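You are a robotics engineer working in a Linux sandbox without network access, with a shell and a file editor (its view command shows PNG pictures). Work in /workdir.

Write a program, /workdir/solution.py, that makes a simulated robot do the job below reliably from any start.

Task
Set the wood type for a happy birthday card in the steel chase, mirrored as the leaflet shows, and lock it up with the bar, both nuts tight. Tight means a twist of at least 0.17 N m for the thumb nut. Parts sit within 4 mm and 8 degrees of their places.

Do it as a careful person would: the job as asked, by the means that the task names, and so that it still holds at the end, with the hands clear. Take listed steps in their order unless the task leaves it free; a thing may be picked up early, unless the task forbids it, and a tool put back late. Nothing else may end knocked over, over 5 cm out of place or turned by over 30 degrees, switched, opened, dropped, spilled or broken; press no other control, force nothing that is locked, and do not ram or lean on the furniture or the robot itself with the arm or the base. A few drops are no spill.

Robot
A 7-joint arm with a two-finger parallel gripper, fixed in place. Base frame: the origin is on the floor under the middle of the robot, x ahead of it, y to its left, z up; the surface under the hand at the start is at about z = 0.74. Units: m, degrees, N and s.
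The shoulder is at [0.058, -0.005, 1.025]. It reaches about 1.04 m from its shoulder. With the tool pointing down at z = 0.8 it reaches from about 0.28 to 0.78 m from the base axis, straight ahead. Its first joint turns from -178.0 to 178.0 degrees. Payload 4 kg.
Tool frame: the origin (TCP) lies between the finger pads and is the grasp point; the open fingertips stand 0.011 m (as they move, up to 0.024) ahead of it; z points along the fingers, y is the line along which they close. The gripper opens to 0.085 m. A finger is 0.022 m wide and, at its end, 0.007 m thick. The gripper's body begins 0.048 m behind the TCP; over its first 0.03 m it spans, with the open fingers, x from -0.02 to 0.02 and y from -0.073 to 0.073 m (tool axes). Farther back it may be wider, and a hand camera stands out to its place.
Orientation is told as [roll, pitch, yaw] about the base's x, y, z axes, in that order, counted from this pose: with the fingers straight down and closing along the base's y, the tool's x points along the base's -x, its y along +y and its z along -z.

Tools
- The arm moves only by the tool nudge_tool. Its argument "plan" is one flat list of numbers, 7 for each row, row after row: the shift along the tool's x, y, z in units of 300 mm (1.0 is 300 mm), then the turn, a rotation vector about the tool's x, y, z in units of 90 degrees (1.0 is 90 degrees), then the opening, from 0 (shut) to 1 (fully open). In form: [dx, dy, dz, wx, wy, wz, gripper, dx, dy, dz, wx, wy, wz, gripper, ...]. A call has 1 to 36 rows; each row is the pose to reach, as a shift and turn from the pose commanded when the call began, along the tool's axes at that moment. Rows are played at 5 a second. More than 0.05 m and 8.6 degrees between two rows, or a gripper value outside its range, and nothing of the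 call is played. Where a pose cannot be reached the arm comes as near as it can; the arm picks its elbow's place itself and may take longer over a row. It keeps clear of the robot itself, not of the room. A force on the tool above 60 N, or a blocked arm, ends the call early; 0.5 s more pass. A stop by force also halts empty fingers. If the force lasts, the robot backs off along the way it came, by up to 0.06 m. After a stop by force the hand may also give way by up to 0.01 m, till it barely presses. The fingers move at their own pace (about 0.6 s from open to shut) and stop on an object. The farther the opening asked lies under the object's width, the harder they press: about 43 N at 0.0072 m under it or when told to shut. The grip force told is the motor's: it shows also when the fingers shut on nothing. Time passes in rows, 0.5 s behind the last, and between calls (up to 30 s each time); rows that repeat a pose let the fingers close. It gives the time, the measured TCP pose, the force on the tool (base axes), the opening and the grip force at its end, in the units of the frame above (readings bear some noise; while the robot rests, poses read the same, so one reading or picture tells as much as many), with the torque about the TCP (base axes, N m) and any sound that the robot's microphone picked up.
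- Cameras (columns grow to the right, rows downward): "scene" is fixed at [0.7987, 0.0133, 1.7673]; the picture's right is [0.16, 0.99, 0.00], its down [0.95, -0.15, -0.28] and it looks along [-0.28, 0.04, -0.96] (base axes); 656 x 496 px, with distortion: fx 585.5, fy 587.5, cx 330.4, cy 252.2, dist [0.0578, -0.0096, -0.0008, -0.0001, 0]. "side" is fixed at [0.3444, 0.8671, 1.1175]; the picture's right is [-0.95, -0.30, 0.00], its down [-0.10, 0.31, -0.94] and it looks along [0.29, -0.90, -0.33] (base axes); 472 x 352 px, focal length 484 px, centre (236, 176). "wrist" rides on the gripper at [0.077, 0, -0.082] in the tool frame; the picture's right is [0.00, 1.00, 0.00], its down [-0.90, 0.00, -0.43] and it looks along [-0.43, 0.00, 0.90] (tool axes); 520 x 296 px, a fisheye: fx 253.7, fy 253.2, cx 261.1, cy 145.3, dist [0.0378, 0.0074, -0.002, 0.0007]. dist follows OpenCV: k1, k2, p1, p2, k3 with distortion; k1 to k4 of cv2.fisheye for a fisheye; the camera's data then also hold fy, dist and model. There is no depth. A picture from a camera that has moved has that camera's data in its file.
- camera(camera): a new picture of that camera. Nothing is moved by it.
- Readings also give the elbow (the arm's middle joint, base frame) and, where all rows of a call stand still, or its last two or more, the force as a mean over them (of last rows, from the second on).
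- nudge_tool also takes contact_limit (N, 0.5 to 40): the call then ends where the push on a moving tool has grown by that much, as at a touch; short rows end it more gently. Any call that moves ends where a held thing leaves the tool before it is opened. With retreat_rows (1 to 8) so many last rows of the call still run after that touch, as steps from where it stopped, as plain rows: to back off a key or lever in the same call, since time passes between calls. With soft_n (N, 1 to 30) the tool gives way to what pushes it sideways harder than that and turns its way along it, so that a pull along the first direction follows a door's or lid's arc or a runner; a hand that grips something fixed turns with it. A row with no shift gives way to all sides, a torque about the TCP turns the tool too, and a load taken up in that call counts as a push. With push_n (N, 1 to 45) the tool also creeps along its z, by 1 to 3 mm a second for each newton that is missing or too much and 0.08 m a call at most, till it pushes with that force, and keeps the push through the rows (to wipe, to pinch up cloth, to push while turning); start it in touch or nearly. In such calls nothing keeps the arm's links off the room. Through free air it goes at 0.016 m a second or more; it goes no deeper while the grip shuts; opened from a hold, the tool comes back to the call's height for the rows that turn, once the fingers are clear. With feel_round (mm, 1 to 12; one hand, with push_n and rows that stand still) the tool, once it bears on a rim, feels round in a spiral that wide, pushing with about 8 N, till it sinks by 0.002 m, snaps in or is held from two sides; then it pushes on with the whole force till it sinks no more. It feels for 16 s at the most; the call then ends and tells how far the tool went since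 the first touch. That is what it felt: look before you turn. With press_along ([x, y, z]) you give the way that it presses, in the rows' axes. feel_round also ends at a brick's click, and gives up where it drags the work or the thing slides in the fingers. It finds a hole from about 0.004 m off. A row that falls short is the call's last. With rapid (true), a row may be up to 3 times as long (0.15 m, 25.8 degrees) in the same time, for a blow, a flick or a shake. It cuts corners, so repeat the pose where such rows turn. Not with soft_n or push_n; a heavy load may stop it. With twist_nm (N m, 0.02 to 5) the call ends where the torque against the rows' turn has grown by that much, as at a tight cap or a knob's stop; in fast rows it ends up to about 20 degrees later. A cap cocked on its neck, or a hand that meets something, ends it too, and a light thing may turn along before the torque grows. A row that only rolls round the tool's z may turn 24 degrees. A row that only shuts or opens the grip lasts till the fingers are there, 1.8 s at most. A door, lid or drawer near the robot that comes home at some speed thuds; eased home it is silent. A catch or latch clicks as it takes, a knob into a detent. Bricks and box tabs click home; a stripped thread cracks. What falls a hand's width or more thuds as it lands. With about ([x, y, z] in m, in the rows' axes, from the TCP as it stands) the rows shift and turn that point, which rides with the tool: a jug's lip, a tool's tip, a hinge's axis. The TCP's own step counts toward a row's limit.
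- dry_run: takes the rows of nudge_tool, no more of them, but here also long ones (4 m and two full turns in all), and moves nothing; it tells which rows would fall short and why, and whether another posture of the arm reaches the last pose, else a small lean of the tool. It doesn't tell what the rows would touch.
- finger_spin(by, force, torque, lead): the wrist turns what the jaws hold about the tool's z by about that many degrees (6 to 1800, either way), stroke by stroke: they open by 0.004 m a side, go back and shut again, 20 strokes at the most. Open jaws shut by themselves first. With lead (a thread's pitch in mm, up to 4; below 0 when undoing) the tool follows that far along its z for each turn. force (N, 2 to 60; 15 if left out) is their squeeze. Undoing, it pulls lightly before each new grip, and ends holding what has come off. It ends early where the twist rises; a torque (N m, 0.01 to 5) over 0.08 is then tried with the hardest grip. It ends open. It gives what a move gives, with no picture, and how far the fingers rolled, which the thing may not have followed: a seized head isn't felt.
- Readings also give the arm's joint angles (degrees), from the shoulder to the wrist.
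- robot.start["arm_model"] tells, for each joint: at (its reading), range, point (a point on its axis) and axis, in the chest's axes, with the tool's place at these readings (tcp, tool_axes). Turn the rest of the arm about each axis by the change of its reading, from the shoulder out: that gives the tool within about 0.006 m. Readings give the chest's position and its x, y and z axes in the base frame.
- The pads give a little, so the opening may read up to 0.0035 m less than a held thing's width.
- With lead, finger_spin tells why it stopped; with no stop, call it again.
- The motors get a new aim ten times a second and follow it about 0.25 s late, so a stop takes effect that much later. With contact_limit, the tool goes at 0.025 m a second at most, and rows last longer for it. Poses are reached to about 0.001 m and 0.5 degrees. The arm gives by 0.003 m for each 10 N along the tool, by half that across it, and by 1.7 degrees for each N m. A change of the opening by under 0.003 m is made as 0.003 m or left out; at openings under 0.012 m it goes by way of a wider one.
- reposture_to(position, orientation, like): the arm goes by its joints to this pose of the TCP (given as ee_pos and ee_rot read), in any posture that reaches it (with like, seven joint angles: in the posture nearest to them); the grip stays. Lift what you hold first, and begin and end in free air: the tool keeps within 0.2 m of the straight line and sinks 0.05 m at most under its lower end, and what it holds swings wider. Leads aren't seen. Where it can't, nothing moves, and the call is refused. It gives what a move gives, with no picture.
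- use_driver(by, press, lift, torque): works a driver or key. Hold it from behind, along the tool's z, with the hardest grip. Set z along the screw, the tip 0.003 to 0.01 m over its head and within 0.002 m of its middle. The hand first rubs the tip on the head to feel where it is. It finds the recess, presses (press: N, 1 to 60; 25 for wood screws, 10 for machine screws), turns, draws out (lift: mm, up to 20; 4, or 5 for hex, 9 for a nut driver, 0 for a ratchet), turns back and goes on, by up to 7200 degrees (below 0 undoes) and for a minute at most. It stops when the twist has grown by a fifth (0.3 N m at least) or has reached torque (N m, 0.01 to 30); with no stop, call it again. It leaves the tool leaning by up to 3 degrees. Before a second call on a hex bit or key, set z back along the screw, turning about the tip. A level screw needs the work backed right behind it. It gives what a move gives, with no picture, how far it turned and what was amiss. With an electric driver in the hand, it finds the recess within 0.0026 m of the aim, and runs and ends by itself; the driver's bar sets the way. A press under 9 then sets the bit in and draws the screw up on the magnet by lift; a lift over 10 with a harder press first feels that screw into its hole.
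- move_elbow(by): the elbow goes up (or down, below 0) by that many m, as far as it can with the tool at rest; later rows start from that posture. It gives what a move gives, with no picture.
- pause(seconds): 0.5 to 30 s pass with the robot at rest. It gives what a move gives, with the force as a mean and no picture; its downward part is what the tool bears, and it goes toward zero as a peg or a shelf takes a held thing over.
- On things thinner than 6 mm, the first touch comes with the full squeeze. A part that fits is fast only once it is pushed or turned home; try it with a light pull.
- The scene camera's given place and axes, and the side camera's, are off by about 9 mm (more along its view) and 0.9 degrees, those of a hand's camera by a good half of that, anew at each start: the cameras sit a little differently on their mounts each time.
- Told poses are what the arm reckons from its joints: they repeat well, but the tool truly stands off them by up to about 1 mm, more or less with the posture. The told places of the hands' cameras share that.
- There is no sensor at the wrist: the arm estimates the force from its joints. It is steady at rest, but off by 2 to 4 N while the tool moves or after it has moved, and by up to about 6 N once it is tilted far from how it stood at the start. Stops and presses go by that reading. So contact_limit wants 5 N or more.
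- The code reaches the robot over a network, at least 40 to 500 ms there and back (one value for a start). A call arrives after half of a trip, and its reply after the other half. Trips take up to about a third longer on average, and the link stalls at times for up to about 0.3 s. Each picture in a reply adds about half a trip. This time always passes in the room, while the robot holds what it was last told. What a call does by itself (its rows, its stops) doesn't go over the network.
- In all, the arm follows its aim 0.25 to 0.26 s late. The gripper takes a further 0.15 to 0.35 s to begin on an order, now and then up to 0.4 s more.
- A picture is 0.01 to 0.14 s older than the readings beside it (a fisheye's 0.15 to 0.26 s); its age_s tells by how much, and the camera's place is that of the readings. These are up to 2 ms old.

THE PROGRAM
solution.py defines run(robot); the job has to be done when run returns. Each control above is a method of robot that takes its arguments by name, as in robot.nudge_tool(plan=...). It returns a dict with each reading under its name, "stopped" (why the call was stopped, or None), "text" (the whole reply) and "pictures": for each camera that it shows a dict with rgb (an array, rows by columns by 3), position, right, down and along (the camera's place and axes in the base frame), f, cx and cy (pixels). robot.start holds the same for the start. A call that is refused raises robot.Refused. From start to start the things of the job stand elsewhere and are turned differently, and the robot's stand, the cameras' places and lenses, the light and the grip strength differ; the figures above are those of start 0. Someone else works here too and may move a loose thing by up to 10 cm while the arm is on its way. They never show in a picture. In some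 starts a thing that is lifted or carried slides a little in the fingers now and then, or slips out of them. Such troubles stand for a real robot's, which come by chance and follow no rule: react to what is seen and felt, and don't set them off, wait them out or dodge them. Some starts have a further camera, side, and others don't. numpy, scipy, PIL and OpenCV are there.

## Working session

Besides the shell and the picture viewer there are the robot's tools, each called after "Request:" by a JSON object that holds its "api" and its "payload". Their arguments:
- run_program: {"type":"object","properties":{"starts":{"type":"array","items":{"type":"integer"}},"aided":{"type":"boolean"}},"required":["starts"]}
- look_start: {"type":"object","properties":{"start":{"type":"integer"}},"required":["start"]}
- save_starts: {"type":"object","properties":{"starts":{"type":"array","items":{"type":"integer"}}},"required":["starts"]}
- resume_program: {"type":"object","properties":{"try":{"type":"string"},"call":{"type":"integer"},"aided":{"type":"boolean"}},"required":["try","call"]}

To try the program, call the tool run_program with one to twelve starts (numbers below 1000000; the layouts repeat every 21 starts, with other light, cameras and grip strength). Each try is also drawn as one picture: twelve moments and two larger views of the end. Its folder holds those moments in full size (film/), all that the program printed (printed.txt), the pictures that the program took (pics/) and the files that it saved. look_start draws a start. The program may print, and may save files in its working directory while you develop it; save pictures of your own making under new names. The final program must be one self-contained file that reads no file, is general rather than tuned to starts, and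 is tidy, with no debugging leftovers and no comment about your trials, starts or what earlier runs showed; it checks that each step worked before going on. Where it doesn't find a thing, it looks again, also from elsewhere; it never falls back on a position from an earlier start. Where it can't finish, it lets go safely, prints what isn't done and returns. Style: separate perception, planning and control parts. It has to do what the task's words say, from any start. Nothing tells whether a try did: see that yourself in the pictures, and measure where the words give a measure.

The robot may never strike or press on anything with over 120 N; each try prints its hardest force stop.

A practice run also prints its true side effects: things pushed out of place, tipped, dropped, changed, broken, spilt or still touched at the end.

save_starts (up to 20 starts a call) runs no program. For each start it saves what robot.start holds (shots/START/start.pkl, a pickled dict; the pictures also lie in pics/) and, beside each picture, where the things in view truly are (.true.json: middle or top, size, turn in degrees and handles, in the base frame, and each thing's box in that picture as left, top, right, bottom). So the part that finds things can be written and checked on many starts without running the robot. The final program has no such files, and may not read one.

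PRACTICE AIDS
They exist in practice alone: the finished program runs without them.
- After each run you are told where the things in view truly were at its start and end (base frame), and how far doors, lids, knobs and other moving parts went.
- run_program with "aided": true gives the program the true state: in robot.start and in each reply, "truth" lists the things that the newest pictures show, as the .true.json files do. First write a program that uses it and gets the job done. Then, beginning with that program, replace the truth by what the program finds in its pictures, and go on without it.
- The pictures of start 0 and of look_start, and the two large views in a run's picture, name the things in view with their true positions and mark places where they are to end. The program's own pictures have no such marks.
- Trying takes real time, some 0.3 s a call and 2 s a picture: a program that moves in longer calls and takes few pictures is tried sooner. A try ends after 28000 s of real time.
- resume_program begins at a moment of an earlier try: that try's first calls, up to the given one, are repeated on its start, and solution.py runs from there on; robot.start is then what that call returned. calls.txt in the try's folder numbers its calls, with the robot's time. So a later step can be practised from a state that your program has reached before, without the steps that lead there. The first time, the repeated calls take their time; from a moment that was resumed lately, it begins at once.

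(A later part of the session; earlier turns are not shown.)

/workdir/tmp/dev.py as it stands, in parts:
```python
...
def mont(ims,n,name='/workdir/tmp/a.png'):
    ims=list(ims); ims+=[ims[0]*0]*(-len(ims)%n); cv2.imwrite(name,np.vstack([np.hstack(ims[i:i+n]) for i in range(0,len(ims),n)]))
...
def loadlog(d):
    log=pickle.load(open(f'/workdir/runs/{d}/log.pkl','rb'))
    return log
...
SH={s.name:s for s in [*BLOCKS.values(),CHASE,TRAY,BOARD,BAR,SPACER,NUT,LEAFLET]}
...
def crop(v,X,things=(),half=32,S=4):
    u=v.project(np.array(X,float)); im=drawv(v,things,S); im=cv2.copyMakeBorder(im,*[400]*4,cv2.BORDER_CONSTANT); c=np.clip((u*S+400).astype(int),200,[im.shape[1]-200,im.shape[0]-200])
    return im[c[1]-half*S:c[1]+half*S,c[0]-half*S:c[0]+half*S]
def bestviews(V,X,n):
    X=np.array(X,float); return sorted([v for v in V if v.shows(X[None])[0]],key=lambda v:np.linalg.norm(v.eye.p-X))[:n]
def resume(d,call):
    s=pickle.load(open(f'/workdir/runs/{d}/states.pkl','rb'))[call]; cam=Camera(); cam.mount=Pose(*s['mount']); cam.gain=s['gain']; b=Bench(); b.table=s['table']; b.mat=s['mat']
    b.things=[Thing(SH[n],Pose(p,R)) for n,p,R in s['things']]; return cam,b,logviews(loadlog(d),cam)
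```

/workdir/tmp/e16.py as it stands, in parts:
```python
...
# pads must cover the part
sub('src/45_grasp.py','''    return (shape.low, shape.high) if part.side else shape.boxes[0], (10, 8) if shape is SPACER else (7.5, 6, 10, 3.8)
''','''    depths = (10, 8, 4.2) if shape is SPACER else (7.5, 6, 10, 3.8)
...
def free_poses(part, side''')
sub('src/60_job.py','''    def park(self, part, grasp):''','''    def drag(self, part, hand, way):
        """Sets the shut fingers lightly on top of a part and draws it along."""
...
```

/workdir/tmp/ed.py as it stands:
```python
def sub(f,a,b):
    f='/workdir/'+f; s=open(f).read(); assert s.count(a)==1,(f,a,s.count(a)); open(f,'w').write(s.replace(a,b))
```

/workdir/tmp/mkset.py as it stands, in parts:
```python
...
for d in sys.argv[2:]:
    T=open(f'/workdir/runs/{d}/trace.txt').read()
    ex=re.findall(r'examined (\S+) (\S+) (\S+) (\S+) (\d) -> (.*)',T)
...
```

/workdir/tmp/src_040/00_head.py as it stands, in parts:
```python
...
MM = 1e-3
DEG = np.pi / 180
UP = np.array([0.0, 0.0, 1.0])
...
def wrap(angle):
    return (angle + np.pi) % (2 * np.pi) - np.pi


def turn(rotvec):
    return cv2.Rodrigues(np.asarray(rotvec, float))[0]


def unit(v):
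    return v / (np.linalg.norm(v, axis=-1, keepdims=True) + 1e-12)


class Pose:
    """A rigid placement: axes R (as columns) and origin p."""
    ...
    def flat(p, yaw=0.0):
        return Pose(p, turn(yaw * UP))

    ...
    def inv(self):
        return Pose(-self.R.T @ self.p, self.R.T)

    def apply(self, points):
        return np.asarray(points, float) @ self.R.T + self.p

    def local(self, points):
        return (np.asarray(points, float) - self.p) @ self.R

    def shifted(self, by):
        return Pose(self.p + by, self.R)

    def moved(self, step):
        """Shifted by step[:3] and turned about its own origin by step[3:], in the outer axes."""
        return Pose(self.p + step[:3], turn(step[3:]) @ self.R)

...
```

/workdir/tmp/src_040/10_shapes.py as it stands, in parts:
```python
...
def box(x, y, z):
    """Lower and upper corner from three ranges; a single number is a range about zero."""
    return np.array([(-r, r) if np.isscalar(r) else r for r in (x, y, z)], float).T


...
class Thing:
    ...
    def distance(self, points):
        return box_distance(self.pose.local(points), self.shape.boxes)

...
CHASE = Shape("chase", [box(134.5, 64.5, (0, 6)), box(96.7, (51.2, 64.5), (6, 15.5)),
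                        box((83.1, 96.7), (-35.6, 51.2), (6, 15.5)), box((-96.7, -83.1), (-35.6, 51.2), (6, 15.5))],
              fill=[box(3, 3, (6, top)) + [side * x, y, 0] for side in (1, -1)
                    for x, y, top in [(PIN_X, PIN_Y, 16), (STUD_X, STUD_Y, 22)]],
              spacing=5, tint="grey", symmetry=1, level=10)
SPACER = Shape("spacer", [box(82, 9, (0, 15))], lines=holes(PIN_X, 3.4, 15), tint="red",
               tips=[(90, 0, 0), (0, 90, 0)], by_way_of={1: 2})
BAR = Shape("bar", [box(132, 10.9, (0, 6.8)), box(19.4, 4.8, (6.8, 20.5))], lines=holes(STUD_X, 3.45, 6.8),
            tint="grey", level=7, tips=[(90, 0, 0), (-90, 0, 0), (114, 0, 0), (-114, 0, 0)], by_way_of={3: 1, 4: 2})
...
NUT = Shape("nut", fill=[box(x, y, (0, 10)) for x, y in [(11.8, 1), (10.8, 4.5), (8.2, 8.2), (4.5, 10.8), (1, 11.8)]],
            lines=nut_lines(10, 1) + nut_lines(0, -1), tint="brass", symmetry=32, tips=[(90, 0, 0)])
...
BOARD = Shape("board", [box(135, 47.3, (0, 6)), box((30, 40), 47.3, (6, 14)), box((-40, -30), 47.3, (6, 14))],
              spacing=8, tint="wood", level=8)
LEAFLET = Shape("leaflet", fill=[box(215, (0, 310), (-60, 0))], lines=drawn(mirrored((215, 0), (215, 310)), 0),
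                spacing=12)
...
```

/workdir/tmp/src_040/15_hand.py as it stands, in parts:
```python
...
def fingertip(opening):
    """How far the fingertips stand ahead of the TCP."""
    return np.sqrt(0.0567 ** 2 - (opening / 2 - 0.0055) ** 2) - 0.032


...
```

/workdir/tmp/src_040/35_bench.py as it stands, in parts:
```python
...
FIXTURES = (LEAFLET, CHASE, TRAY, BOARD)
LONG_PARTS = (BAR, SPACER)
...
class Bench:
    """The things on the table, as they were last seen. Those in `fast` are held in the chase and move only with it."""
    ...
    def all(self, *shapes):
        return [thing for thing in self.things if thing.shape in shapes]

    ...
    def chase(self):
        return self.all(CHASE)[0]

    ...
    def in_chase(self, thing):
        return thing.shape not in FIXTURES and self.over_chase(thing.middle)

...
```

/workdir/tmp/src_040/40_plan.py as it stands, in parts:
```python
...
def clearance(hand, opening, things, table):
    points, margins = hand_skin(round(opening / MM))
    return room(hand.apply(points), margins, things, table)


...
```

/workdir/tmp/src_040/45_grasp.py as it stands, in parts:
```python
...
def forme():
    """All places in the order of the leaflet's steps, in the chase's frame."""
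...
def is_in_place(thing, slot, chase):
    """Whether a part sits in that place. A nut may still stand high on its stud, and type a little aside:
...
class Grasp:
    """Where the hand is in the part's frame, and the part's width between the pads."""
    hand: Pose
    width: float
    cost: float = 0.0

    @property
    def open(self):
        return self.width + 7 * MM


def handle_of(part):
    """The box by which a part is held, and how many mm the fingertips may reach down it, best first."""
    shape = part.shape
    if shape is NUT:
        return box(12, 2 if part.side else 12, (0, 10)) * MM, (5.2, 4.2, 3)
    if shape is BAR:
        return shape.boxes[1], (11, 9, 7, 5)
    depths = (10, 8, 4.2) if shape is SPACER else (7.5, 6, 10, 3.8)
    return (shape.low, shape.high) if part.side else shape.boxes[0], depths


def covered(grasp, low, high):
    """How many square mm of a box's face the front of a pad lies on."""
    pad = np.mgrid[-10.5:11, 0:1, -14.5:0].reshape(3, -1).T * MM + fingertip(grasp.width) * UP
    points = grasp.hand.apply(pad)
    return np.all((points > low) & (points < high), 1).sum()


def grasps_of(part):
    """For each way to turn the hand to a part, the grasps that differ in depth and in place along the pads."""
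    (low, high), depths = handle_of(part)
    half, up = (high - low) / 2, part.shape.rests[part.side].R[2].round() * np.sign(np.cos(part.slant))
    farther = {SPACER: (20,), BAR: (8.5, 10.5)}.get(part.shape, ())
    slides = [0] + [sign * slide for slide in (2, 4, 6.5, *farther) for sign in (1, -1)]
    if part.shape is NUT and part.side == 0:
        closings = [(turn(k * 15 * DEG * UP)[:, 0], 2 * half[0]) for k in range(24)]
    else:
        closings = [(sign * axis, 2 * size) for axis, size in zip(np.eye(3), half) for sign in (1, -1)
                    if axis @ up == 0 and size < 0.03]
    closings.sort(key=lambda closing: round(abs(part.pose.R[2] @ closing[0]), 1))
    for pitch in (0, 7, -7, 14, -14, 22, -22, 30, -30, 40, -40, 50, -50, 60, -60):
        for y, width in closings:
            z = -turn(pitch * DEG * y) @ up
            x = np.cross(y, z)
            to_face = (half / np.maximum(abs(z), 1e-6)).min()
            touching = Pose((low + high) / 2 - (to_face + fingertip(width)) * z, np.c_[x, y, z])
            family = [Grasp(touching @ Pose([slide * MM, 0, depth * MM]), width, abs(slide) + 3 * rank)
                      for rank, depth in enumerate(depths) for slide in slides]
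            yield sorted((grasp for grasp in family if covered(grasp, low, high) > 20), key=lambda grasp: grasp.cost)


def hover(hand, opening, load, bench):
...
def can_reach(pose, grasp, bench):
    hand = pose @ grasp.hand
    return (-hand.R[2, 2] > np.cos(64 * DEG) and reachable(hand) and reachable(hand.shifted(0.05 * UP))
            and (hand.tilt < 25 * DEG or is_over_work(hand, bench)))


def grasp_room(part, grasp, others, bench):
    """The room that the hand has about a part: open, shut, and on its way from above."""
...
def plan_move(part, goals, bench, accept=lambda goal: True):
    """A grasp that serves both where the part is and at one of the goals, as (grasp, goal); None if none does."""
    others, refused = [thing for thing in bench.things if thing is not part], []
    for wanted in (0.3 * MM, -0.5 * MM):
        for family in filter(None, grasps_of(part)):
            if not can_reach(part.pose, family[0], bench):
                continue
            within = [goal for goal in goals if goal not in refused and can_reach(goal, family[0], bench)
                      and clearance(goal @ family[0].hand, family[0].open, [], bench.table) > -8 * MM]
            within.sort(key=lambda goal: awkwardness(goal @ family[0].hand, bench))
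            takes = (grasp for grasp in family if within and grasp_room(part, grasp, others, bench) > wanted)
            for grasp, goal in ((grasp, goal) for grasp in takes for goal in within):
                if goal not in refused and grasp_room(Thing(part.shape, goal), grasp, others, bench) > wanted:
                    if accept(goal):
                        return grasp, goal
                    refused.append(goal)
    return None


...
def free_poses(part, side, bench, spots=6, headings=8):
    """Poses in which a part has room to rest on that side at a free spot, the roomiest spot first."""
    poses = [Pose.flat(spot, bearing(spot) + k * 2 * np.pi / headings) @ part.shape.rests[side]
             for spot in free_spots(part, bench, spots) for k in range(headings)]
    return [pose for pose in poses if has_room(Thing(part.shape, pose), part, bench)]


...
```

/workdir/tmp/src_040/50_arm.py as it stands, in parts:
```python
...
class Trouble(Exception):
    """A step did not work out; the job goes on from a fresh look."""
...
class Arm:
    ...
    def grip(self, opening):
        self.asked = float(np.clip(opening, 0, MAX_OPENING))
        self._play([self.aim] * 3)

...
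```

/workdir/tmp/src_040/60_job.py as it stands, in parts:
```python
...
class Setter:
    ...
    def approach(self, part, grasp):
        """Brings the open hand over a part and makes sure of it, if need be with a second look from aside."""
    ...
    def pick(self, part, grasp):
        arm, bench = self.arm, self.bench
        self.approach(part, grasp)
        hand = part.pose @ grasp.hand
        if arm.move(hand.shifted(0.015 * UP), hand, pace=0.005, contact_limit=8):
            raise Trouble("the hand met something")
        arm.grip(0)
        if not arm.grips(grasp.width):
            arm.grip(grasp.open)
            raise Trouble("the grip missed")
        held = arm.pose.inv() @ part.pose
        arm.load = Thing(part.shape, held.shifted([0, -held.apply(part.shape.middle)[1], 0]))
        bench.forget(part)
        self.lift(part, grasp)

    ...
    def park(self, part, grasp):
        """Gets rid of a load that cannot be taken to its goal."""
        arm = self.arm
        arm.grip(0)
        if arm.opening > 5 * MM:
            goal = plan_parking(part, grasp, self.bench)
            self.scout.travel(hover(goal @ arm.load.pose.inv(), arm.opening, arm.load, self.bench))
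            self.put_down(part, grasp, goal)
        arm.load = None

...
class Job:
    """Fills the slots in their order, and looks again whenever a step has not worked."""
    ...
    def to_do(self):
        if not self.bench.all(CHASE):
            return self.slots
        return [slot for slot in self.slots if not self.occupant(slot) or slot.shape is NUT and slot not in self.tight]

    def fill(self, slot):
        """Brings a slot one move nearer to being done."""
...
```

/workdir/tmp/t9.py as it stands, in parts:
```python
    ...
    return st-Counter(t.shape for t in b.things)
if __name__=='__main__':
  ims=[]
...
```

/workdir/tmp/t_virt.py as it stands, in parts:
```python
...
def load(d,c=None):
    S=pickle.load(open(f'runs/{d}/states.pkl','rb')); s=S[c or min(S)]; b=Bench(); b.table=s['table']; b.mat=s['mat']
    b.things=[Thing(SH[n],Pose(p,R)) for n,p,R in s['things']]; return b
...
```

View /workdir/tmp/a.png

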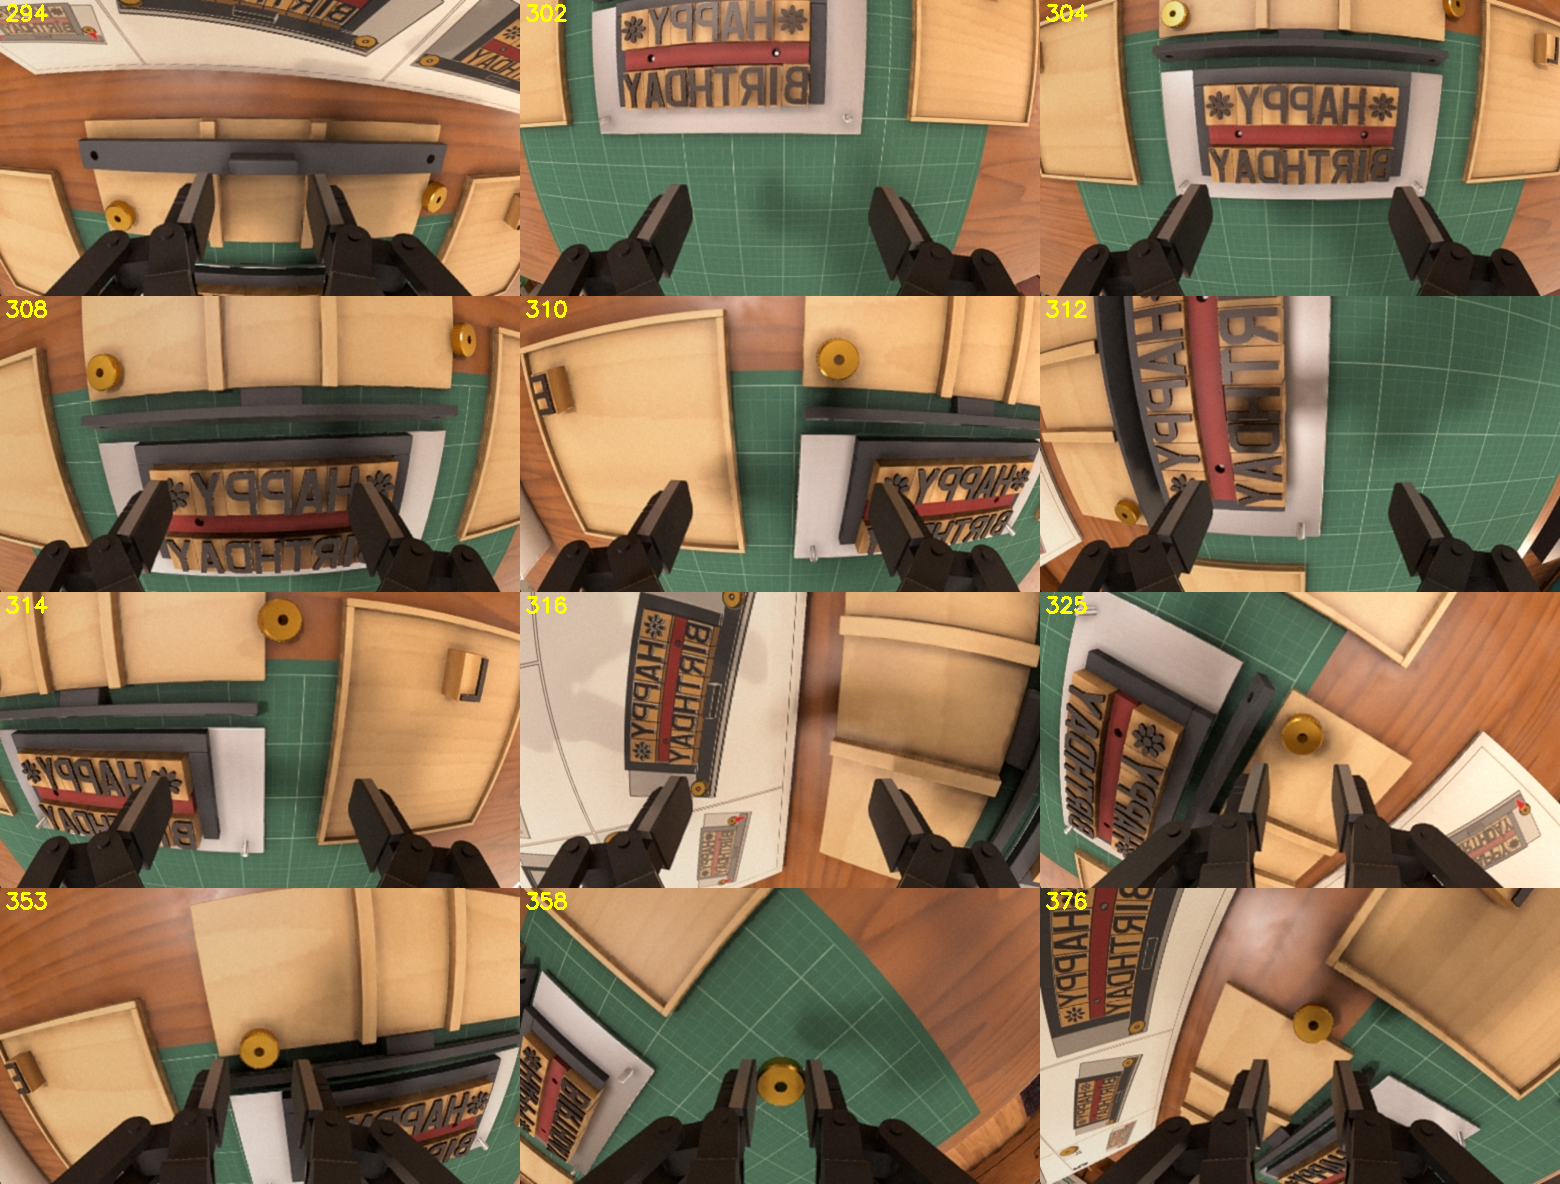

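```bash
cd /workdir && cat tmp/x_d3.py; cat tmp/x_cap2.py; python -c "import mujoco" ; python -c "import pybullet"; cat > tmp/q1.py <<'P'
exec(open('/workdir/tmp/dev.py').read())
cam,b,V=resume('040_start109',106)
sp=b.all(SPACER)[0]; C=b.chase.pose
for t in b.all(SPACER,BOARD,BAR,NUT): 
    l=C.inv()@t.pose; print(t.shape.name,t.side,round(t.slant/DEG),C.local(t.middle)/MM,Rotation.from_matrix(l.R).as_euler('xyz',True))
others=[t for t in b.things if t is not sp]
for fam in filter(None,grasps_of(sp)):
    h=sp.pose@fam[0].hand
    if h.tilt>35*DEG: continue
    r=[grasp_room(sp,g,others,b)/MM for g in fam]; k=int(np.argmax(r)); g=fam[k]
    h=sp.pose@g.hand
    print(round(h.tilt/DEG),g.width,can_reach(sp.pose,fam[0],b),'%.1f'%r[k],g.hand.p/MM,{t.shape.name:round(clearance(h,g.open,[t],0)/MM,1) for t in b.things if clearance(h,g.open,[t],0)<1e-3},round(clearance(h,g.open,[],b.table)/MM,1))
ims=[crop(v,sp.middle,[sp],half=60,S=3) for v in bestviews([v for v in V if 85<v.call<125],sp.middle,8)]
mont(ims,4)
P
timeout 200 python -u tmp/q1.py
```

```text
_travel=Scout.travel
DROPPED=Counter()
def travel(self,goal,rest=2):
    arm=self.arm
    if arm.load and arm.opening>0.006:
        global RNG
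        if 'RNG' not in globals(): RNG=np.random.default_rng(int(abs(arm.robot.start['ee_pos'][1]*1e4+arm.robot.start['pictures']['wrist']['f']*100)))
        slot=CUR['slot']
        if DROPPED[slot]<(1 if slot.row else 2) and RNG.random()<(0.25 if slot.row else 0.6):
            legs=route(arm.aim,arm.joint,goal,max(arm.opening,arm.asked),arm.load,self.bench)
            path=interpolate(arm.aim,arm.joint,legs or [goal],0.04)
            if len(path)>3:
                DROPPED[slot]+=1
                k=int(RNG.uniform(0,len(path)-2)); path=path[:k+4]
                if len(path)>20: arm.move(*path[:-15]); k-=len(path)-15; path=path[-15:]
                rows=[]
                for i,pose in enumerate(path):
                    st=arm.aim.inv()@pose
                    rows+=[*(st.p/0.3),*(Rotation.from_matrix(st.R).as_rotvec()/(90*DEG)),0 if i<k else (arm.opening+0.01)/MAX_OPENING]
                arm._read(arm.robot.nudge_tool(plan=[float(x) for x in rows])); arm.aim=arm.pose
                arm.grip(arm.opening+0.012); arm.grip(0)
                say('   DROP',inslot(arm.pose@arm.load.pose))
                raise Trouble('test drop')
    return _travel(self,goal,rest)
Scout.travel=travel
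MAXCALLS=1500
MAXCALLS=60
board 0 0 [131.59 175.33   6.66] [  0.06   0.13 140.46]
nut 0 0 [201.03  78.36  10.9 ] [-0.07  0.03 49.3 ]
nut 0 0 [ 23.79 225.08  10.59] [-0.07  0.03 49.29]
spacer 0 24 [66.06 92.24 10.29] [23.75  0.02 -4.64]
bar 0 0 [  90.12 -243.4    10.43] [-0.14  0.05  6.67]
24 0.018000000000000002 False -1.6 [-20.     0.    29.59] {'chase': np.float64(-1.6)} -0.4
24 0.018000000000000002 True -1.6 [-20.     0.    29.59] {'chase': np.float64(-1.6)} -0.4
25 0.018000000000000002 False -2.0 [-16.44   0.    37.68] {'chase': np.float64(-2.0)} 5.9
25 0.018000000000000002 True -1.9 [-23.26   0.    32.8 ] {'chase': np.float64(-1.9)} 1.5
25 0.018000000000000002 False -1.9 [-23.26   0.    32.8 ] {'chase': np.float64(-1.9)} 1.5
25 0.018000000000000002 True -2.0 [-16.44   0.    37.68] {'chase': np.float64(-2.0)} 5.9
27 0.018000000000000002 False -2.2 [-13.52   0.    35.94] {'chase': np.float64(-2.2)} 3.6
27 0.018000000000000002 False -2.0 [-26.21   0.    29.95] {'chase': np.float64(-2.0)} -1.8
27 0.018000000000000002 False -2.0 [-26.21   0.    29.95] {'chase': np.float64(-2.0)} -1.8
27 0.018000000000000002 True -2.2 [-13.52   0.    35.94] {'chase': np.float64(-2.2)} 3.6
32 0.018000000000000002 False -2.4 [-10.05   0.    36.02] {'chase': np.float64(-2.4)} 3.3
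32 0.018000000000000002 True -2.7 [-16.7    0.    31.47] {'chase': np.float64(-2.7)} -0.8
32 0.018000000000000002 True -2.7 [-16.7    0.    31.47] {'chase': np.float64(-2.7)} -0.8
32 0.018000000000000002 True -2.4 [-10.05   0.    36.02] {'chase': np.float64(-2.4)} 3.3Traceback (most recent call last):
  File "<string>", line 1, in <module>
    import pybullet
ModuleNotFoundError: No module named 'pybullet'
```

View /workdir/tmp/a.png

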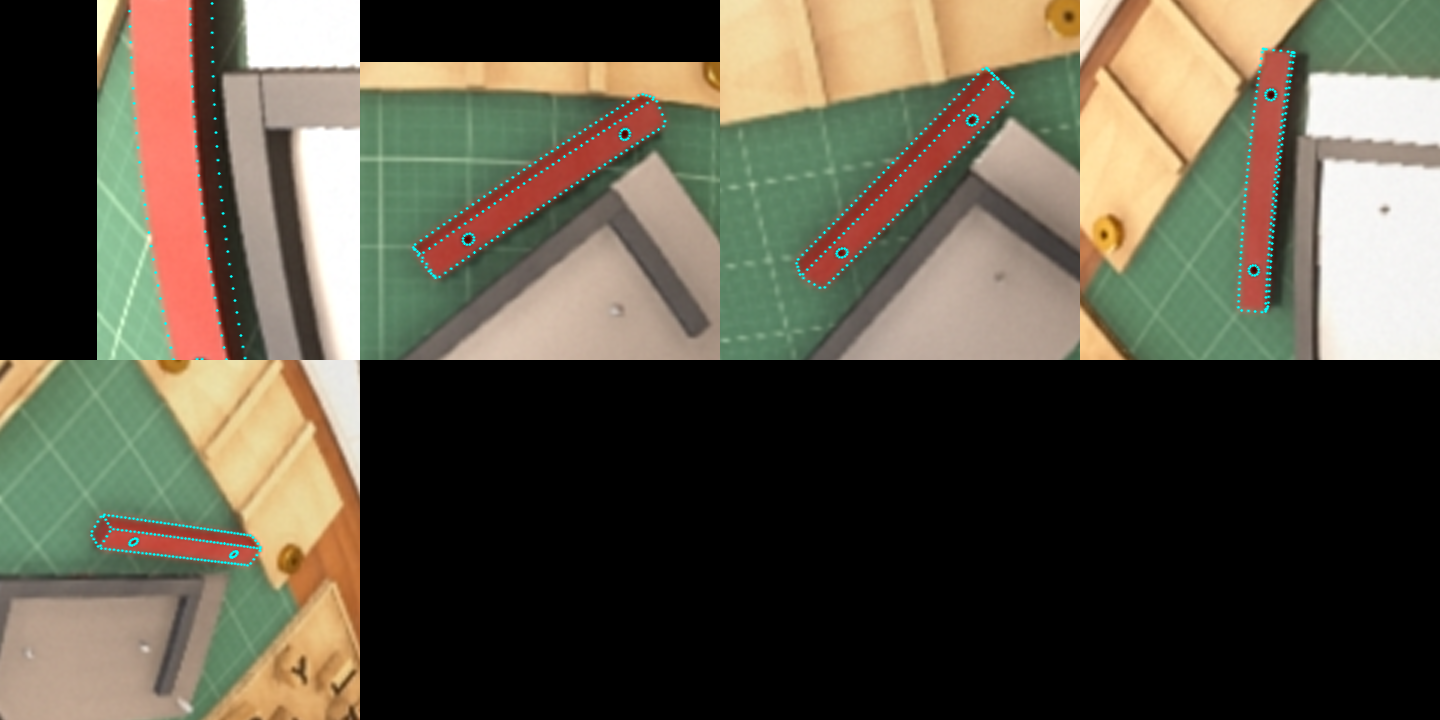

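```bash
cd /workdir && cat > tmp/dropsim.py <<'P'
exec(open('/workdir/tmp/dev.py').read())
import mujoco,re,os
def benchof(s):
    b=Bench(); b.table=s['table']; b.mat=s['mat']; b.things=[Thing(SH[n],Pose(p,R)) for n,p,R in s['things']]; return b
def quat(R): q=Rotation.from_matrix(R).as_quat(); return '%f %f %f %f'%(q[3],*q[:3])
def simulate(b,part,vel,spin):
    X='<mujoco><option timestep="0.001"/><default><geom friction="0.5" solref="0.004 0.7"/></default><worldbody><geom type="plane" size="2 2 0.1" pos="0 0 %f"/>'%b.table
    free=[]
    for t in b.things:
        if t.shape is LEAFLET: continue
        p=t.pose.p.copy()
        if t.shape in FIXTURES: p[2]=b.table
        dyn=t.shape not in FIXTURES and (t is part or not (t.shape in LONG_PARTS and b.in_chase(t)) and not (t.shape is NUT and b.in_chase(t)))
        X+='<body pos="%f %f %f" quat="%s">'%(*p,quat(t.pose.R))+('<freejoint/>' if dyn else '')
        if dyn: free.append(t)
        den=7800 if t.shape is BAR else 8400 if t.shape is NUT else 700
        if t.shape is NUT: X+='<geom type="cylinder" size="0.012 0.005" pos="0 0 0.005" density="8400"/>'
        else:
            for lo,hi in t.shape.boxes:
                if t.shape is CHASE and lo[2]>0.005 and hi[0]-lo[0]<0.007 and hi[1]-lo[1]<0.007 and any(o.shape in LONG_PARTS and o is not part and o.distance(t.pose.apply([(lo+hi)/2*[1,1,0]+[0,0,0.009]]))[0]<0 for o in b.things): continue
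                X+='<geom type="box" size="%f %f %f" pos="%f %f %f" density="%d"/>'%(*((hi-lo)/2-(0.0002 if isinstance(t.shape,Block) else 0)*np.array([1,1,0])),*(lo+hi)/2,den)
        X+='</body>'
    m=mujoco.MjModel.from_xml_string(X+'</worldbody></mujoco>'); d=mujoco.MjData(m); k=free.index(part)
    q=d.qpos[7*k:7*k+7].copy()
    for i in range(300):
        d.qpos[7*k:7*k+7]=q; d.qvel[:]*=0.9; d.qvel[6*k:6*k+6]=0; mujoco.mj_step(m,d)
    d.qvel[6*k:6*k+6]=np.r_[vel,spin]
    for i in range(2000): mujoco.mj_step(m,d)
    for i,t in enumerate(free):
        q=d.qpos[7*i:7*i+7]; pose=Pose(q[:3],Rotation.from_quat(np.r_[q[4:],q[3]]).as_matrix())
        if t is part or np.linalg.norm(pose.p-t.pose.p)>1.5e-3: t.pose=pose
    # spell it as the finder would
    if part.shape is NUT and part.pose.R[2,2]<0: part.pose=part.pose@Pose([0,0,0.01],turn([np.pi,0,0]))
    if part.shape is NUT and part.pose.tilt>45*DEG:
        z=part.pose.R[:,2]; x=unit(np.cross(UP,z)); part.pose=Pose(part.pose.p,np.c_[x,np.cross(z,x),z])
    if part.shape is SPACER:
        c=Pose(SPACER.middle); opts=[part.pose@c@Pose(R=turn(np.array(a)*np.pi))@c.inv() for a in [(0,0,0),(1,0,0),(0,1,0),(0,0,1)]]
        part.pose=min(opts,key=lambda p:Thing(SPACER,p).slant)
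if __name__=='__main__':
    rng=np.random.default_rng(int(sys.argv[1])); out=[]; slots=forme(); pool={'spacer':[],'bar':[],'nut':[],'block':[]}
    for d in sorted(os.listdir('/workdir/runs')):
        if d[:3] not in ('036','035','034','033') or not os.path.exists(f'/workdir/runs/{d}/states.pkl'): continue
        S=pickle.load(open(f'/workdir/runs/{d}/states.pkl','rb')); seen=set()
        for call,name in re.findall(r'== #(\d+) t\d+ (.*)',open(f'/workdir/runs/{d}/trace.txt').read()):
            if int(call) not in S or len(S[int(call)]['things'])!=26: continue
            b=benchof(S[int(call)])
            i=next((i for i,s in enumerate(slots) if not any(is_in_place(t,s,b.chase) for t in b.all(s.shape))),None)
            if i is None or i in seen: continue
            seen.add(i); pool['block' if slots[i].row else slots[i].shape.name].append((d,i,S[int(call)]))
    print({k:len(v) for k,v in pool.items()})
    for kind,n in [('spacer',60),('bar',60),('nut',40),('block',80)]:
        for _ in range(n):
            d,i,s=pool[kind][rng.integers(len(pool[kind]))]; b=benchof(s); slot=slots[i]
            part=[t for t in b.all(slot.shape) if not any(is_in_place(t,x,b.chase) for x in slots)][0]
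            goal=b.chase.pose@slot.pose; u=np.clip(rng.uniform(-0.2,1.1),0,1); dy=wrap(goal.yaw-part.pose.yaw)
            if kind in('spacer','bar'): dy=(dy+np.pi/2)%np.pi-np.pi/2
            p=part.pose.p+(goal.p-part.pose.p)*u; way=unit((goal.p-part.pose.p)*[1,1,0]); p[2]=b.table+0.048
            part.pose=Pose.flat(p,part.pose.yaw+u*dy).moved(np.r_[0,0,0,rng.normal(0,0.08,3)])
            simulate(b,part,way*rng.uniform(0,0.2)*(0<u<1)+rng.normal(0,0.03,3),rng.normal(0,1,3)*([3,0.3,0.3] if kind in('spacer','bar') else 3))
            out.append((kind,d,i,b.things.index(part),dict(things=[(t.shape.name,t.pose.p,t.pose.R) for t in b.things],table=b.table,mat=b.mat)))
        print(kind,Counter((Thing(SH[o[4]['things'][o[3]][0]],Pose(*o[4]['things'][o[3]][1:])).side,int(Thing(SH[o[4]['things'][o[3]][0]],Pose(*o[4]['things'][o[3]][1:])).slant/DEG/10)) for o in out if o[0]==kind))
    pickle.dump(out,open('/workdir/tmp/drops%s.pkl'%sys.argv[1],'wb'))
P
cat > tmp/cover.py <<'P'
__name__='x'
exec(open('/workdir/tmp/dropsim.py').read())
class FS:
    def __init__(s,b): s.b=b; s.log=[]
    def set_in(s,part,g,goal,slot): part.pose=goal.shifted(-slot.let_go*UP); s.log.append('set'+part.shape.name)
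    def shift(s,part,g,goal): part.pose=goal; s.log.append('shift'+part.shape.name)
    def drag(s,part,hand,way): part.pose=part.pose.shifted(way); s.log.append('drag'+part.shape.name)
    def tighten(s,*a): return True
    def look_again(s,*a): pass
    def search(s,*a): raise Trouble('search')
def play(o):
    kind,d,i,k,s=o; b=benchof(s); j=Job.__new__(Job); j.bench=b; j.slots=forme(); j.setter=j.scout=FS(b); j.tight=set(); j.last_place=np.zeros(3)
    part=b.things[k]; desc='%s side%d slant%.0f at %s foot %.0f'%(part.shape.name,part.side,part.slant/DEG,(b.chase.pose.local(part.middle)/MM).round(),(part.foot-b.table)/MM)
    t=time.time(); ok='many'
    for n in range(25):
        slot=next(iter(j.to_do()),None)
        if slot is None or j.slots.index(slot)>i: ok='ok'; break
        try: j.fill(slot)
        except Trouble as e: ok='FAIL '+str(e); break
    return ok,desc,j.setter.log,time.time()-t
if len(sys.argv)>2:
    D=pickle.load(open('/workdir/tmp/drops%s.pkl'%sys.argv[1],'rb'))
    for n in eval(sys.argv[2]):
        ok,desc,log,t=play(D[n]); print(n,ok,desc,len(log),' '.join(log)[:90],'%.0fs'%t,flush=True)
P
timeout 500 python -u tmp/dropsim.py 1
```

```text
{'spacer': 25, 'bar': 21, 'nut': 39, 'block': 339}
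spacer Counter({(0, 0): 42, (1, 0): 10, (0, 1): 3, (0, 2): 2, (1, 3): 2, (1, 4): 1})
bar Counter({(0, 0): 44, (0, 2): 4, (4, 0): 4, (3, 6): 2, (3, 1): 1, (0, 3): 1, (2, 3): 1, (4, 2): 1, (2, 1): 1, (3, 0): 1})
nut Counter({(0, 0): 34, (0, 1): 4, (0, 3): 1, (0, 2): 1})
block Counter({(0, 0): 45, (1, 0): 7, (2, 0): 6, (0, 1): 5, (0, 3): 3, (3, 0): 3, (5, 0): 3, (1, 1): 2, (1, 3): 2, (4, 0): 2, (1, 2): 1, (2, 2): 1})
```

```bash
cd /workdir && export OMP_NUM_THREADS=1 OPENBLAS_NUM_THREADS=1; (timeout 560 python -u tmp/cover.py 1 'range(0,240,2)' > tmp/c0.txt 2>&1 &) ; timeout 560 python -u tmp/cover.py 1 'range(1,240,2)' > tmp/c1.txt 2>&1; sleep 5; cat tmp/c0.txt tmp/c1.txt | wc -l; cat tmp/c0.txt tmp/c1.txt | sort -n | grep -v " ok " 
```

```text
131
22 FAIL the hand has no room spacer side1 slant32 at [-160.  -33.   12.] foot -0 2 shiftbar shiftnut 1s
23 FAIL the hand has no room spacer side1 slant33 at [-61. -70.  17.] foot -0 0  0s
51 FAIL the hand has no room spacer side1 slant42 at [ 1.  0. 18.] foot 6 0  0s
69 FAIL the hand has no room bar side3 slant11 at [  8. -84.  10.] foot -0 0  35s
75 FAIL the hand has no room bar side3 slant66 at [  1. -80.  10.] foot -0 0  1s
77 FAIL the hand has no room bar side4 slant0 at [-4. 77.  9.] foot -0 2 shiftnut shiftnut 337s
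80 FAIL the hand has no room bar side4 slant10 at [ -1. -79.  10.] foot -0 0  9s
101 FAIL the hand has no room bar side3 slant66 at [-12. -80.  12.] foot -0 2 shiftnut shiftnut 18s
105 FAIL the hand has no room bar side4 slant23 at [ -5. -75.  11.] foot -0 0  42s
107 FAIL the hand has no room bar side4 slant0 at [-79. 220.   9.] foot -0 1 shiftnut 3s
```

```bash
cd /workdir; pgrep -fa cover.py; cat tmp/c0.txt tmp/c1.txt | wc -l; cat tmp/c0.txt tmp/c1.txt | sort -n | awk '$2!="ok" || $NF+0>15 || $(NF-2)~/shift/' | cut -c1-170 | head -60
```

```text
131
2 ok spacer side1 slant3 at [ 3. 23. 20.] foot 6 4 shiftspacer shiftspacer shiftspacer setspacer 1s
5 ok spacer side1 slant0 at [-60.  83.   9.] foot -0 4 shiftspacer shiftspacer shiftspacer setspacer 2s
8 ok spacer side1 slant0 at [ 21. 149.   9.] foot -0 4 shiftspacer shiftspacer shiftspacer setspacer 1s
10 ok spacer side1 slant0 at [111. 129.   9.] foot -0 4 shiftspacer shiftspacer shiftspacer setspacer 1s
14 ok spacer side0 slant0 at [-10.  79.   7.] foot -0 4 shiftnut shiftbar dragspacer setspacer 119s
22 FAIL the hand has no room spacer side1 slant32 at [-160.  -33.   12.] foot -0 2 shiftbar shiftnut 1s
23 FAIL the hand has no room spacer side1 slant33 at [-61. -70.  17.] foot -0 0  0s
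24 ok spacer side0 slant0 at [17. 83.  7.] foot -0 2 dragspacer setspacer 45s
27 ok spacer side1 slant0 at [22. 98.  9.] foot -0 4 shiftspacer shiftspacer shiftspacer setspacer 1s
35 ok spacer side1 slant0 at [ 59. 126.   9.] foot -0 3 shiftspacer shiftspacer setspacer 0s
39 ok spacer side0 slant0 at [-7. 80.  7.] foot -0 2 dragspacer setspacer 36s
44 ok spacer side1 slant0 at [-84.  96.   9.] foot -0 3 shiftspacer shiftspacer setspacer 2s
46 ok spacer side1 slant3 at [ -4. -13.  20.] foot 6 4 shiftspacer shiftspacer shiftspacer setspacer 1s
51 FAIL the hand has no room spacer side1 slant42 at [ 1.  0. 18.] foot 6 0  0s
54 ok spacer side1 slant0 at [ 0. 36. 15.] foot 6 4 shiftspacer shiftspacer shiftspacer setspacer 1s
59 ok spacer side1 slant0 at [19. 96.  9.] foot -0 4 shiftspacer shiftspacer shiftspacer setspacer 1s
69 FAIL the hand has no room bar side3 slant11 at [  8. -84.  10.] foot -0 0  35s
75 FAIL the hand has no room bar side3 slant66 at [  1. -80.  10.] foot -0 0  1s
77 FAIL the hand has no room bar side4 slant0 at [-4. 77.  9.] foot -0 2 shiftnut shiftnut 337s
79 ok bar side0 slant0 at [ 33. -79.  10.] foot -0 15 shiftD shiftH shiftD shiftD setD shiftT setH shiftR setT shiftI setR shiftB setI setB setb 46s
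80 FAIL the hand has no room bar side4 slant10 at [ -1. -79.  10.] foot -0 0  9s
85 ok bar side2 slant37 at [-12.  97.  15.] foot -0 2 shiftbar setbar 0s
101 FAIL the hand has no room bar side3 slant66 at [-12. -80.  12.] foot -0 2 shiftnut shiftnut 18s
105 FAIL the hand has no room bar side4 slant23 at [ -5. -75.  11.] foot -0 0  42s
107 FAIL the hand has no room bar side4 slant0 at [-79. 220.   9.] foot -0 1 shiftnut 3s
125 ok nut side0 slant32 at [36.  2. 32.] foot 21 2 shiftnut setnut 0s
135 ok nut side0 slant24 at [-158.   40.    9.] foot 0 2 shiftnut setnut 0s
139 ok nut side0 slant17 at [-115.   95.    8.] foot 0 2 shiftnut setnut 0s
151 ok nut side0 slant18 at [ 57. 217.   8.] foot 0 2 shiftnut setnut 0s
```

```bash
cd /workdir && python - <<'P'
import sys; sys.path.insert(0,'tmp')
from ed import sub
f='src/45_grasp.py'
sub(f,'''    """Where the hand is in the part's frame, and the part's width between the pads."""
    hand: Pose
    width: float
    cost: float = 0.0

    @property
    def open(self):
        return self.width + 7 * MM


def handle_of(part):
    """The box by which a part is held, and how many mm the fingertips may reach down it, best first."""
    shape = part.shape
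    if shape is NUT:
        return box(12, 2 if part.side else 12, (0, 10)) * MM, (5.2, 4.2, 3)
    if shape is BAR:
        return shape.boxes[1], (11, 9, 7, 5)
    depths = (10, 8, 4.2) if shape is SPACER else (7.5, 6, 10, 3.8)
    return (shape.low, shape.high) if part.side else shape.boxes[0], depths
''','''    """Where the hand is in the part's frame, and the part's width between the pads.

    A part that leans may be taken with the hand `askew` to it; the pads then square it up.
    """
    hand: Pose
    width: float
    cost: float = 0.0
    askew: Pose = None

    @property
    def open(self):
        return self.width + 7 * MM

    @property
    def taking(self):
        """The grasp as it is before the fingers shut."""
        return Grasp(self.askew, self.width + 3 * MM) if self.askew else self


def handles_of(part):
    """The boxes by which a part may be held, and how many mm the fingertips may reach down each, best first."""
    shape = part.shape
    if shape is NUT:
        return [(box(12, 2 if part.side else 12, (0, 10)) * MM, (5.2, 4.2, 3))]
    if shape is BAR:
        return [(shape.boxes[1], (11, 9, 7, 5))] + [(shape.boxes[0], (6.5, 4.7))] * bool(part.side)
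    depths = (10, 8, 4.2) if shape is SPACER else (7.5, 6, 10, 3.8)
    return [((shape.low, shape.high) if part.side else shape.boxes[0], depths)]
''')
sub(f,'''def grasps_of(part):
    """For each way to turn the hand to a part, the grasps that differ in depth and in place along the pads."""
    (low, high), depths = handle_of(part)
    half, up = (high - low) / 2, part.shape.rests[part.side].R[2].round() * np.sign(np.cos(part.slant))
    farther = {SPACER: (20,), BAR: (8.5, 10.5)}.get(part.shape, ())
''','''def grasps_of(part):
    """For each way to turn the hand to a part, the grasps that differ in depth and in place along the pads."""
    for roll, (handle, depths) in itertools.product((0, 12 * DEG, 24 * DEG), handles_of(part)):
        for family in square_grasps(part, *handle, depths):
            yield list(filter(None, (rolled_upright(grasp, roll, part, *handle) for grasp in family))) if roll else family


def rolled_upright(grasp, roll, part, low, high):
    """The grasp taken with the pads rolled that far toward upright; None if there is no need, or too little hold."""
    _, y, z = (part.pose @ grasp.hand).R[2]
    depth = fingertip(grasp.width) - grasp.hand.local(list(itertools.product(*zip(low, high))))[:, 2].min()
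    if abs(np.arctan2(y, -z)) < roll - 5 * DEG or depth - grasp.width / 2 * np.sin(roll) < 3 * MM:
        return None
    pivot = Pose((fingertip(grasp.width) - depth / 2) * UP)
    askew = grasp.hand @ pivot @ Pose(R=turn([roll * np.sign(y), 0, 0])) @ pivot.inv()
    return Grasp(grasp.hand, grasp.width, grasp.cost, askew)


def square_grasps(part, low, high, depths):
    """Those families of grasps in which the pads lie flat on a box of the part."""
    half, up = (high - low) / 2, part.shape.rests[part.side].R[2].round() * np.sign(np.cos(part.slant))
    farther = {SPACER: (20, 35), BAR: (8.5, 10.5)}.get(part.shape, ())
''')
sub(f,"if not can_reach(part.pose, family[0], bench):","if not can_reach(part.pose, family[0].taking, bench):")
sub(f,"if within and grasp_room(part, grasp, others, bench) > wanted)","if within and grasp_room(part, grasp.taking, others, bench) > wanted)")
f='src/60_job.py'
sub(f,'''        self.approach(part, grasp)
        hand = part.pose @ grasp.hand
''','''        self.approach(part, grasp.taking)
        hand = part.pose @ grasp.taking.hand
''')
sub(f,'''            arm.grip(grasp.open)
            raise Trouble("the grip missed")
        held = arm.pose.inv() @ part.pose
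''','''            arm.grip(grasp.taking.open)
            raise Trouble("the grip missed")
        held = arm.pose.inv() @ hand @ grasp.hand.inv()
''')
P
cat > tmp/q2.py <<'P'
exec(open('/workdir/tmp/dev.py').read())
import os
o=[]
for d in ['040_start105','040_start107','040_start108','040_start118']:
    for n,k,r in loadlog(d):
        if n=='nudge_tool' and 'opening' in r and k['plan'][-1]==0 and r['opening']<0.008: o.append(r['opening'])
print(np.round(np.array(o)*1e3,1))
P
timeout 100 python tmp/q2.py;  export OMP_NUM_THREADS=1 OPENBLAS_NUM_THREADS=1; (timeout 400 python -u tmp/cover.py 1 '[22,23,51,69,77,80]' > tmp/c0.txt 2>&1 &) ; timeout 400 python -u tmp/cover.py 1 '[105,107,75,101,79,14]' > tmp/c1.txt 2>&1; sleep 5; cat tmp/c0.txt tmp/c1.txt
```

```text
[0. 0. 0. 0. 0. 0. 0. 0. 0. 0. 0. 0. 0. 0. 0. 0. 0. 0. 0. 0. 0. 0. 0. 0. 0. 0. 0. 0. 0. 0. 0. 0. 0. 0. 0. 0. 0. 0. 0. 0. 0. 0. 0. 0. 0. 0. 0. 0. 0. 0. 0. 0. 0. 0. 0. 0. 0. 0. 0. 0. 0. 0. 0. 0. 0. 0.
 0. 0. 0. 0. 0. 0. 0. 0. 0. 0. 0. 0. 0. 0. 0. 0. 0. 0. 0. 0. 0. 0. 0. 0. 0. 0. 0.]
22 ok spacer side1 slant32 at [-160.  -33.   12.] foot -0 5 shiftspacer shiftspacer shiftspacer shiftspacer setspacer 8s
23 FAIL the hand has no room spacer side1 slant33 at [-61. -70.  17.] foot -0 0  6s
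51 ok spacer side1 slant42 at [ 1.  0. 18.] foot 6 5 shiftspacer shiftspacer shiftspacer shiftspacer setspacer 6s
69 ok bar side3 slant11 at [  8. -84.  10.] foot -0 4 shiftbar shiftbar shiftbar setbar 11s
77 ok bar side4 slant0 at [-4. 77.  9.] foot -0 4 shiftbar shiftbar shiftbar setbar 34s
80 ok bar side4 slant10 at [ -1. -79.  10.] foot -0 4 shiftbar shiftbar shiftbar setbar 6s
105 ok bar side4 slant23 at [ -5. -75.  11.] foot -0 4 shiftbar shiftbar shiftbar setbar 13s
107 FAIL the hand has no room bar side4 slant0 at [-79. 220.   9.] foot -0 1 shiftnut 36s
75 FAIL the hand has no room bar side3 slant66 at [  1. -80.  10.] foot -0 0  3s
101 FAIL the hand has no room bar side3 slant66 at [-12. -80.  12.] foot -0 2 shiftnut shiftnut 43s
79 ok bar side0 slant0 at [ 33. -79.  10.] foot -0 15 shiftD shiftH shiftD shiftD setD shiftT setH shiftR setT shiftI setR shiftB setI setB setb 46s
14 ok spacer side0 slant0 at [-10.  79.   7.] foot -0 4 shiftnut shiftbar dragspacer setspacer 128s
```

```bash
cd /workdir && python - <<'P'
import sys; sys.path.insert(0,'tmp')
from ed import sub
sub('src/60_job.py',"if arm.opening > 5 * MM:","if arm.opening > 2 * MM:")
P
cat > tmp/why.py <<'P'
import sys; A=sys.argv; sys.argv=A[:1]
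exec(open('/workdir/tmp/cover.py').read())
D=pickle.load(open('/workdir/tmp/drops%s.pkl'%A[1],'rb'))
for n in eval(A[2]):
    kind,d,i,k,s=D[n]; b=benchof(s); sp=b.things[k]; C=b.chase.pose; others=[t for t in b.things if t is not sp]
    print('---',n,d,sp.shape.name,sp.side,round(sp.slant/DEG),'local',(C.local(sp.middle)/MM).round(),Rotation.from_matrix((C.inv()@sp.pose).R).as_euler('xyz',True).round(),'world',(sp.middle/MM).round(),'free',len(free_poses(sp,sp.side,b)))
    rows=[]
    for fam in filter(None,grasps_of(sp)):
        r=[grasp_room(sp,g.taking,others,b)/MM for g in fam]; k=int(np.argmax(r)); g=fam[k].taking; h=sp.pose@g.hand
        rows.append((r[k],'%.1f tilt %.0f w %.0f reach %s askew %s p %s'%(r[k],h.tilt/DEG,g.width/MM,can_reach(sp.pose,fam[0].taking,b),bool(fam[k].askew),(g.hand.p/MM).round()),{t.shape.name:float(round(clearance(h,g.open,[t],0)/MM,1)) for t in b.things if clearance(h,g.open,[t],0)<3e-4},float(round(clearance(h,g.open,[],b.table)/MM,1))))
    for r in sorted(rows,key=lambda r:-r[0])[:5]: print('  ',*r[1:])
P
timeout 400 python -u tmp/why.py 1 '[23,107,79,14,75]'
```

```text
--- 23 033_start60 spacer 1 33 local [-61. -70.  17.] [122.   4. -33.] world [ 769. -126.  757.] free 48
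   3.0 tilt 21 w 18 reach False askew True p [-2. 25.  3.] {} 9.7
   3.0 tilt 21 w 18 reach False askew True p [-2. 25.  3.] {} 9.7
   2.5 tilt 34 w 15 reach False askew False p [10. 29.  8.] {} 7.9
   2.5 tilt 34 w 15 reach False askew False p [10. 29.  8.] {} 7.9
   2.5 tilt 41 w 15 reach False askew False p [-9. 32.  8.] {} 11.5
--- 107 036_start102 bar 4 0 local [-79. 220.   9.] [-114.    0.   11.] world [ 480. -104.  749.] free 30
   -15.3 tilt 36 w 39 reach False askew False p [  0.  -4. -14.] {'leaflet': -15.3, 'bar': -4.7} -3.3
   -15.3 tilt 36 w 39 reach True askew False p [  0.  -4. -14.] {'leaflet': -15.3, 'bar': -4.7} -3.3
   -16.0 tilt 26 w 39 reach False askew False p [  0.  -7. -11.] {'leaflet': -16.0, 'bar': -4.3} -1.9
   -16.0 tilt 26 w 39 reach True askew False p [  0.  -7. -11.] {'leaflet': -16.0, 'bar': -4.3} -1.9
   -16.1 tilt 16 w 39 reach True askew False p [ 0. -9. -7.] {'leaflet': -16.1, 'bar': -4.4} -1.4
--- 79 036_start93 bar 0 0 local [ 33. -79.  10.] [  -0.   -0. -179.] world [ 489. -110.  750.] free 42
   2.7 tilt 30 w 10 reach False askew False p [-3.  0. 39.] {} 11.5
   2.7 tilt 30 w 10 reach True askew False p [-3.  0. 39.] {} 11.5
   2.7 tilt 30 w 10 reach False askew False p [12.  0. 39.] {} 10.7
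   2.7 tilt 30 w 10 reach False askew False p [12.  0. 39.] {} 10.7
   2.7 tilt 0 w 10 reach True askew False p [ 0.  0. 36.] {} 10.6
--- 14 036_start102 spacer 0 0 local [-10.  79.   7.] [-0. -0.  3.] world [629. -55. 748.] free 48
   -4.3 tilt 7 w 18 reach True askew False p [16.  0. 38.] {'chase': -4.3} 11.3
   -4.3 tilt 7 w 18 reach True askew False p [16.  0. 38.] {'chase': -4.3} 11.3
   -4.3 tilt 7 w 18 reach True askew False p [-16.   0.  38.] {'chase': -4.3} 11.3
   -4.3 tilt 7 w 18 reach True askew False p [-16.   0.  38.] {'chase': -4.3} 11.3
   -5.0 tilt 0 w 18 reach True askew False p [35.  0. 30.] {'chase': -5.0, 'board': -0.3} 4.3
--- 75 033_start60 bar 3 66 local [  1. -80.  10.] [180.   0. 180.] world [788. -66. 750.] free 30
   -3.7 tilt 50 w 39 reach True askew False p [  0.  12. -10.] {'A': -0.4, 'D': -1.0, 'H': -0.8, 'T': -0.7, 'R': -0.1, 'I': 0.1, 'bar': -3.7} 6.9
   -3.9 tilt 30 w 39 reach False askew False p [ 0. 21. -2.] {'chase': -3.9, 'A': -1.8, 'D': -1.8, 'H': -1.8, 'T': -1.8, 'R': -1.7, 'I': -1.8, 'bar': -3.7} -3.2
   -3.9 tilt 30 w 39 reach True askew False p [ 0. 21. -2.] {'chase': -3.9, 'A': -1.8, 'D': -1.8, 'H': -1.8, 'T': -1.8, 'R': -1.7, 'I': -1.8, 'bar': -3.7} -3.2
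   -4.2 tilt 40 w 39 reach False askew False p [ 0.  7. -8.] {'bar': -4.2} 3.9
   -5.2 tilt 60 w 39 reach True askew False p [ 0. 15. -7.] {'*': -1.3, 'Y': -0.9, 'P': -1.4, 'A': -5.0, 'H': -5.0, 'D': -5.2, 'T': -5.0, 'R': -4.9, 'I': -5.0, 'B': -0.9, 'bar': -4.4} 6.2
```

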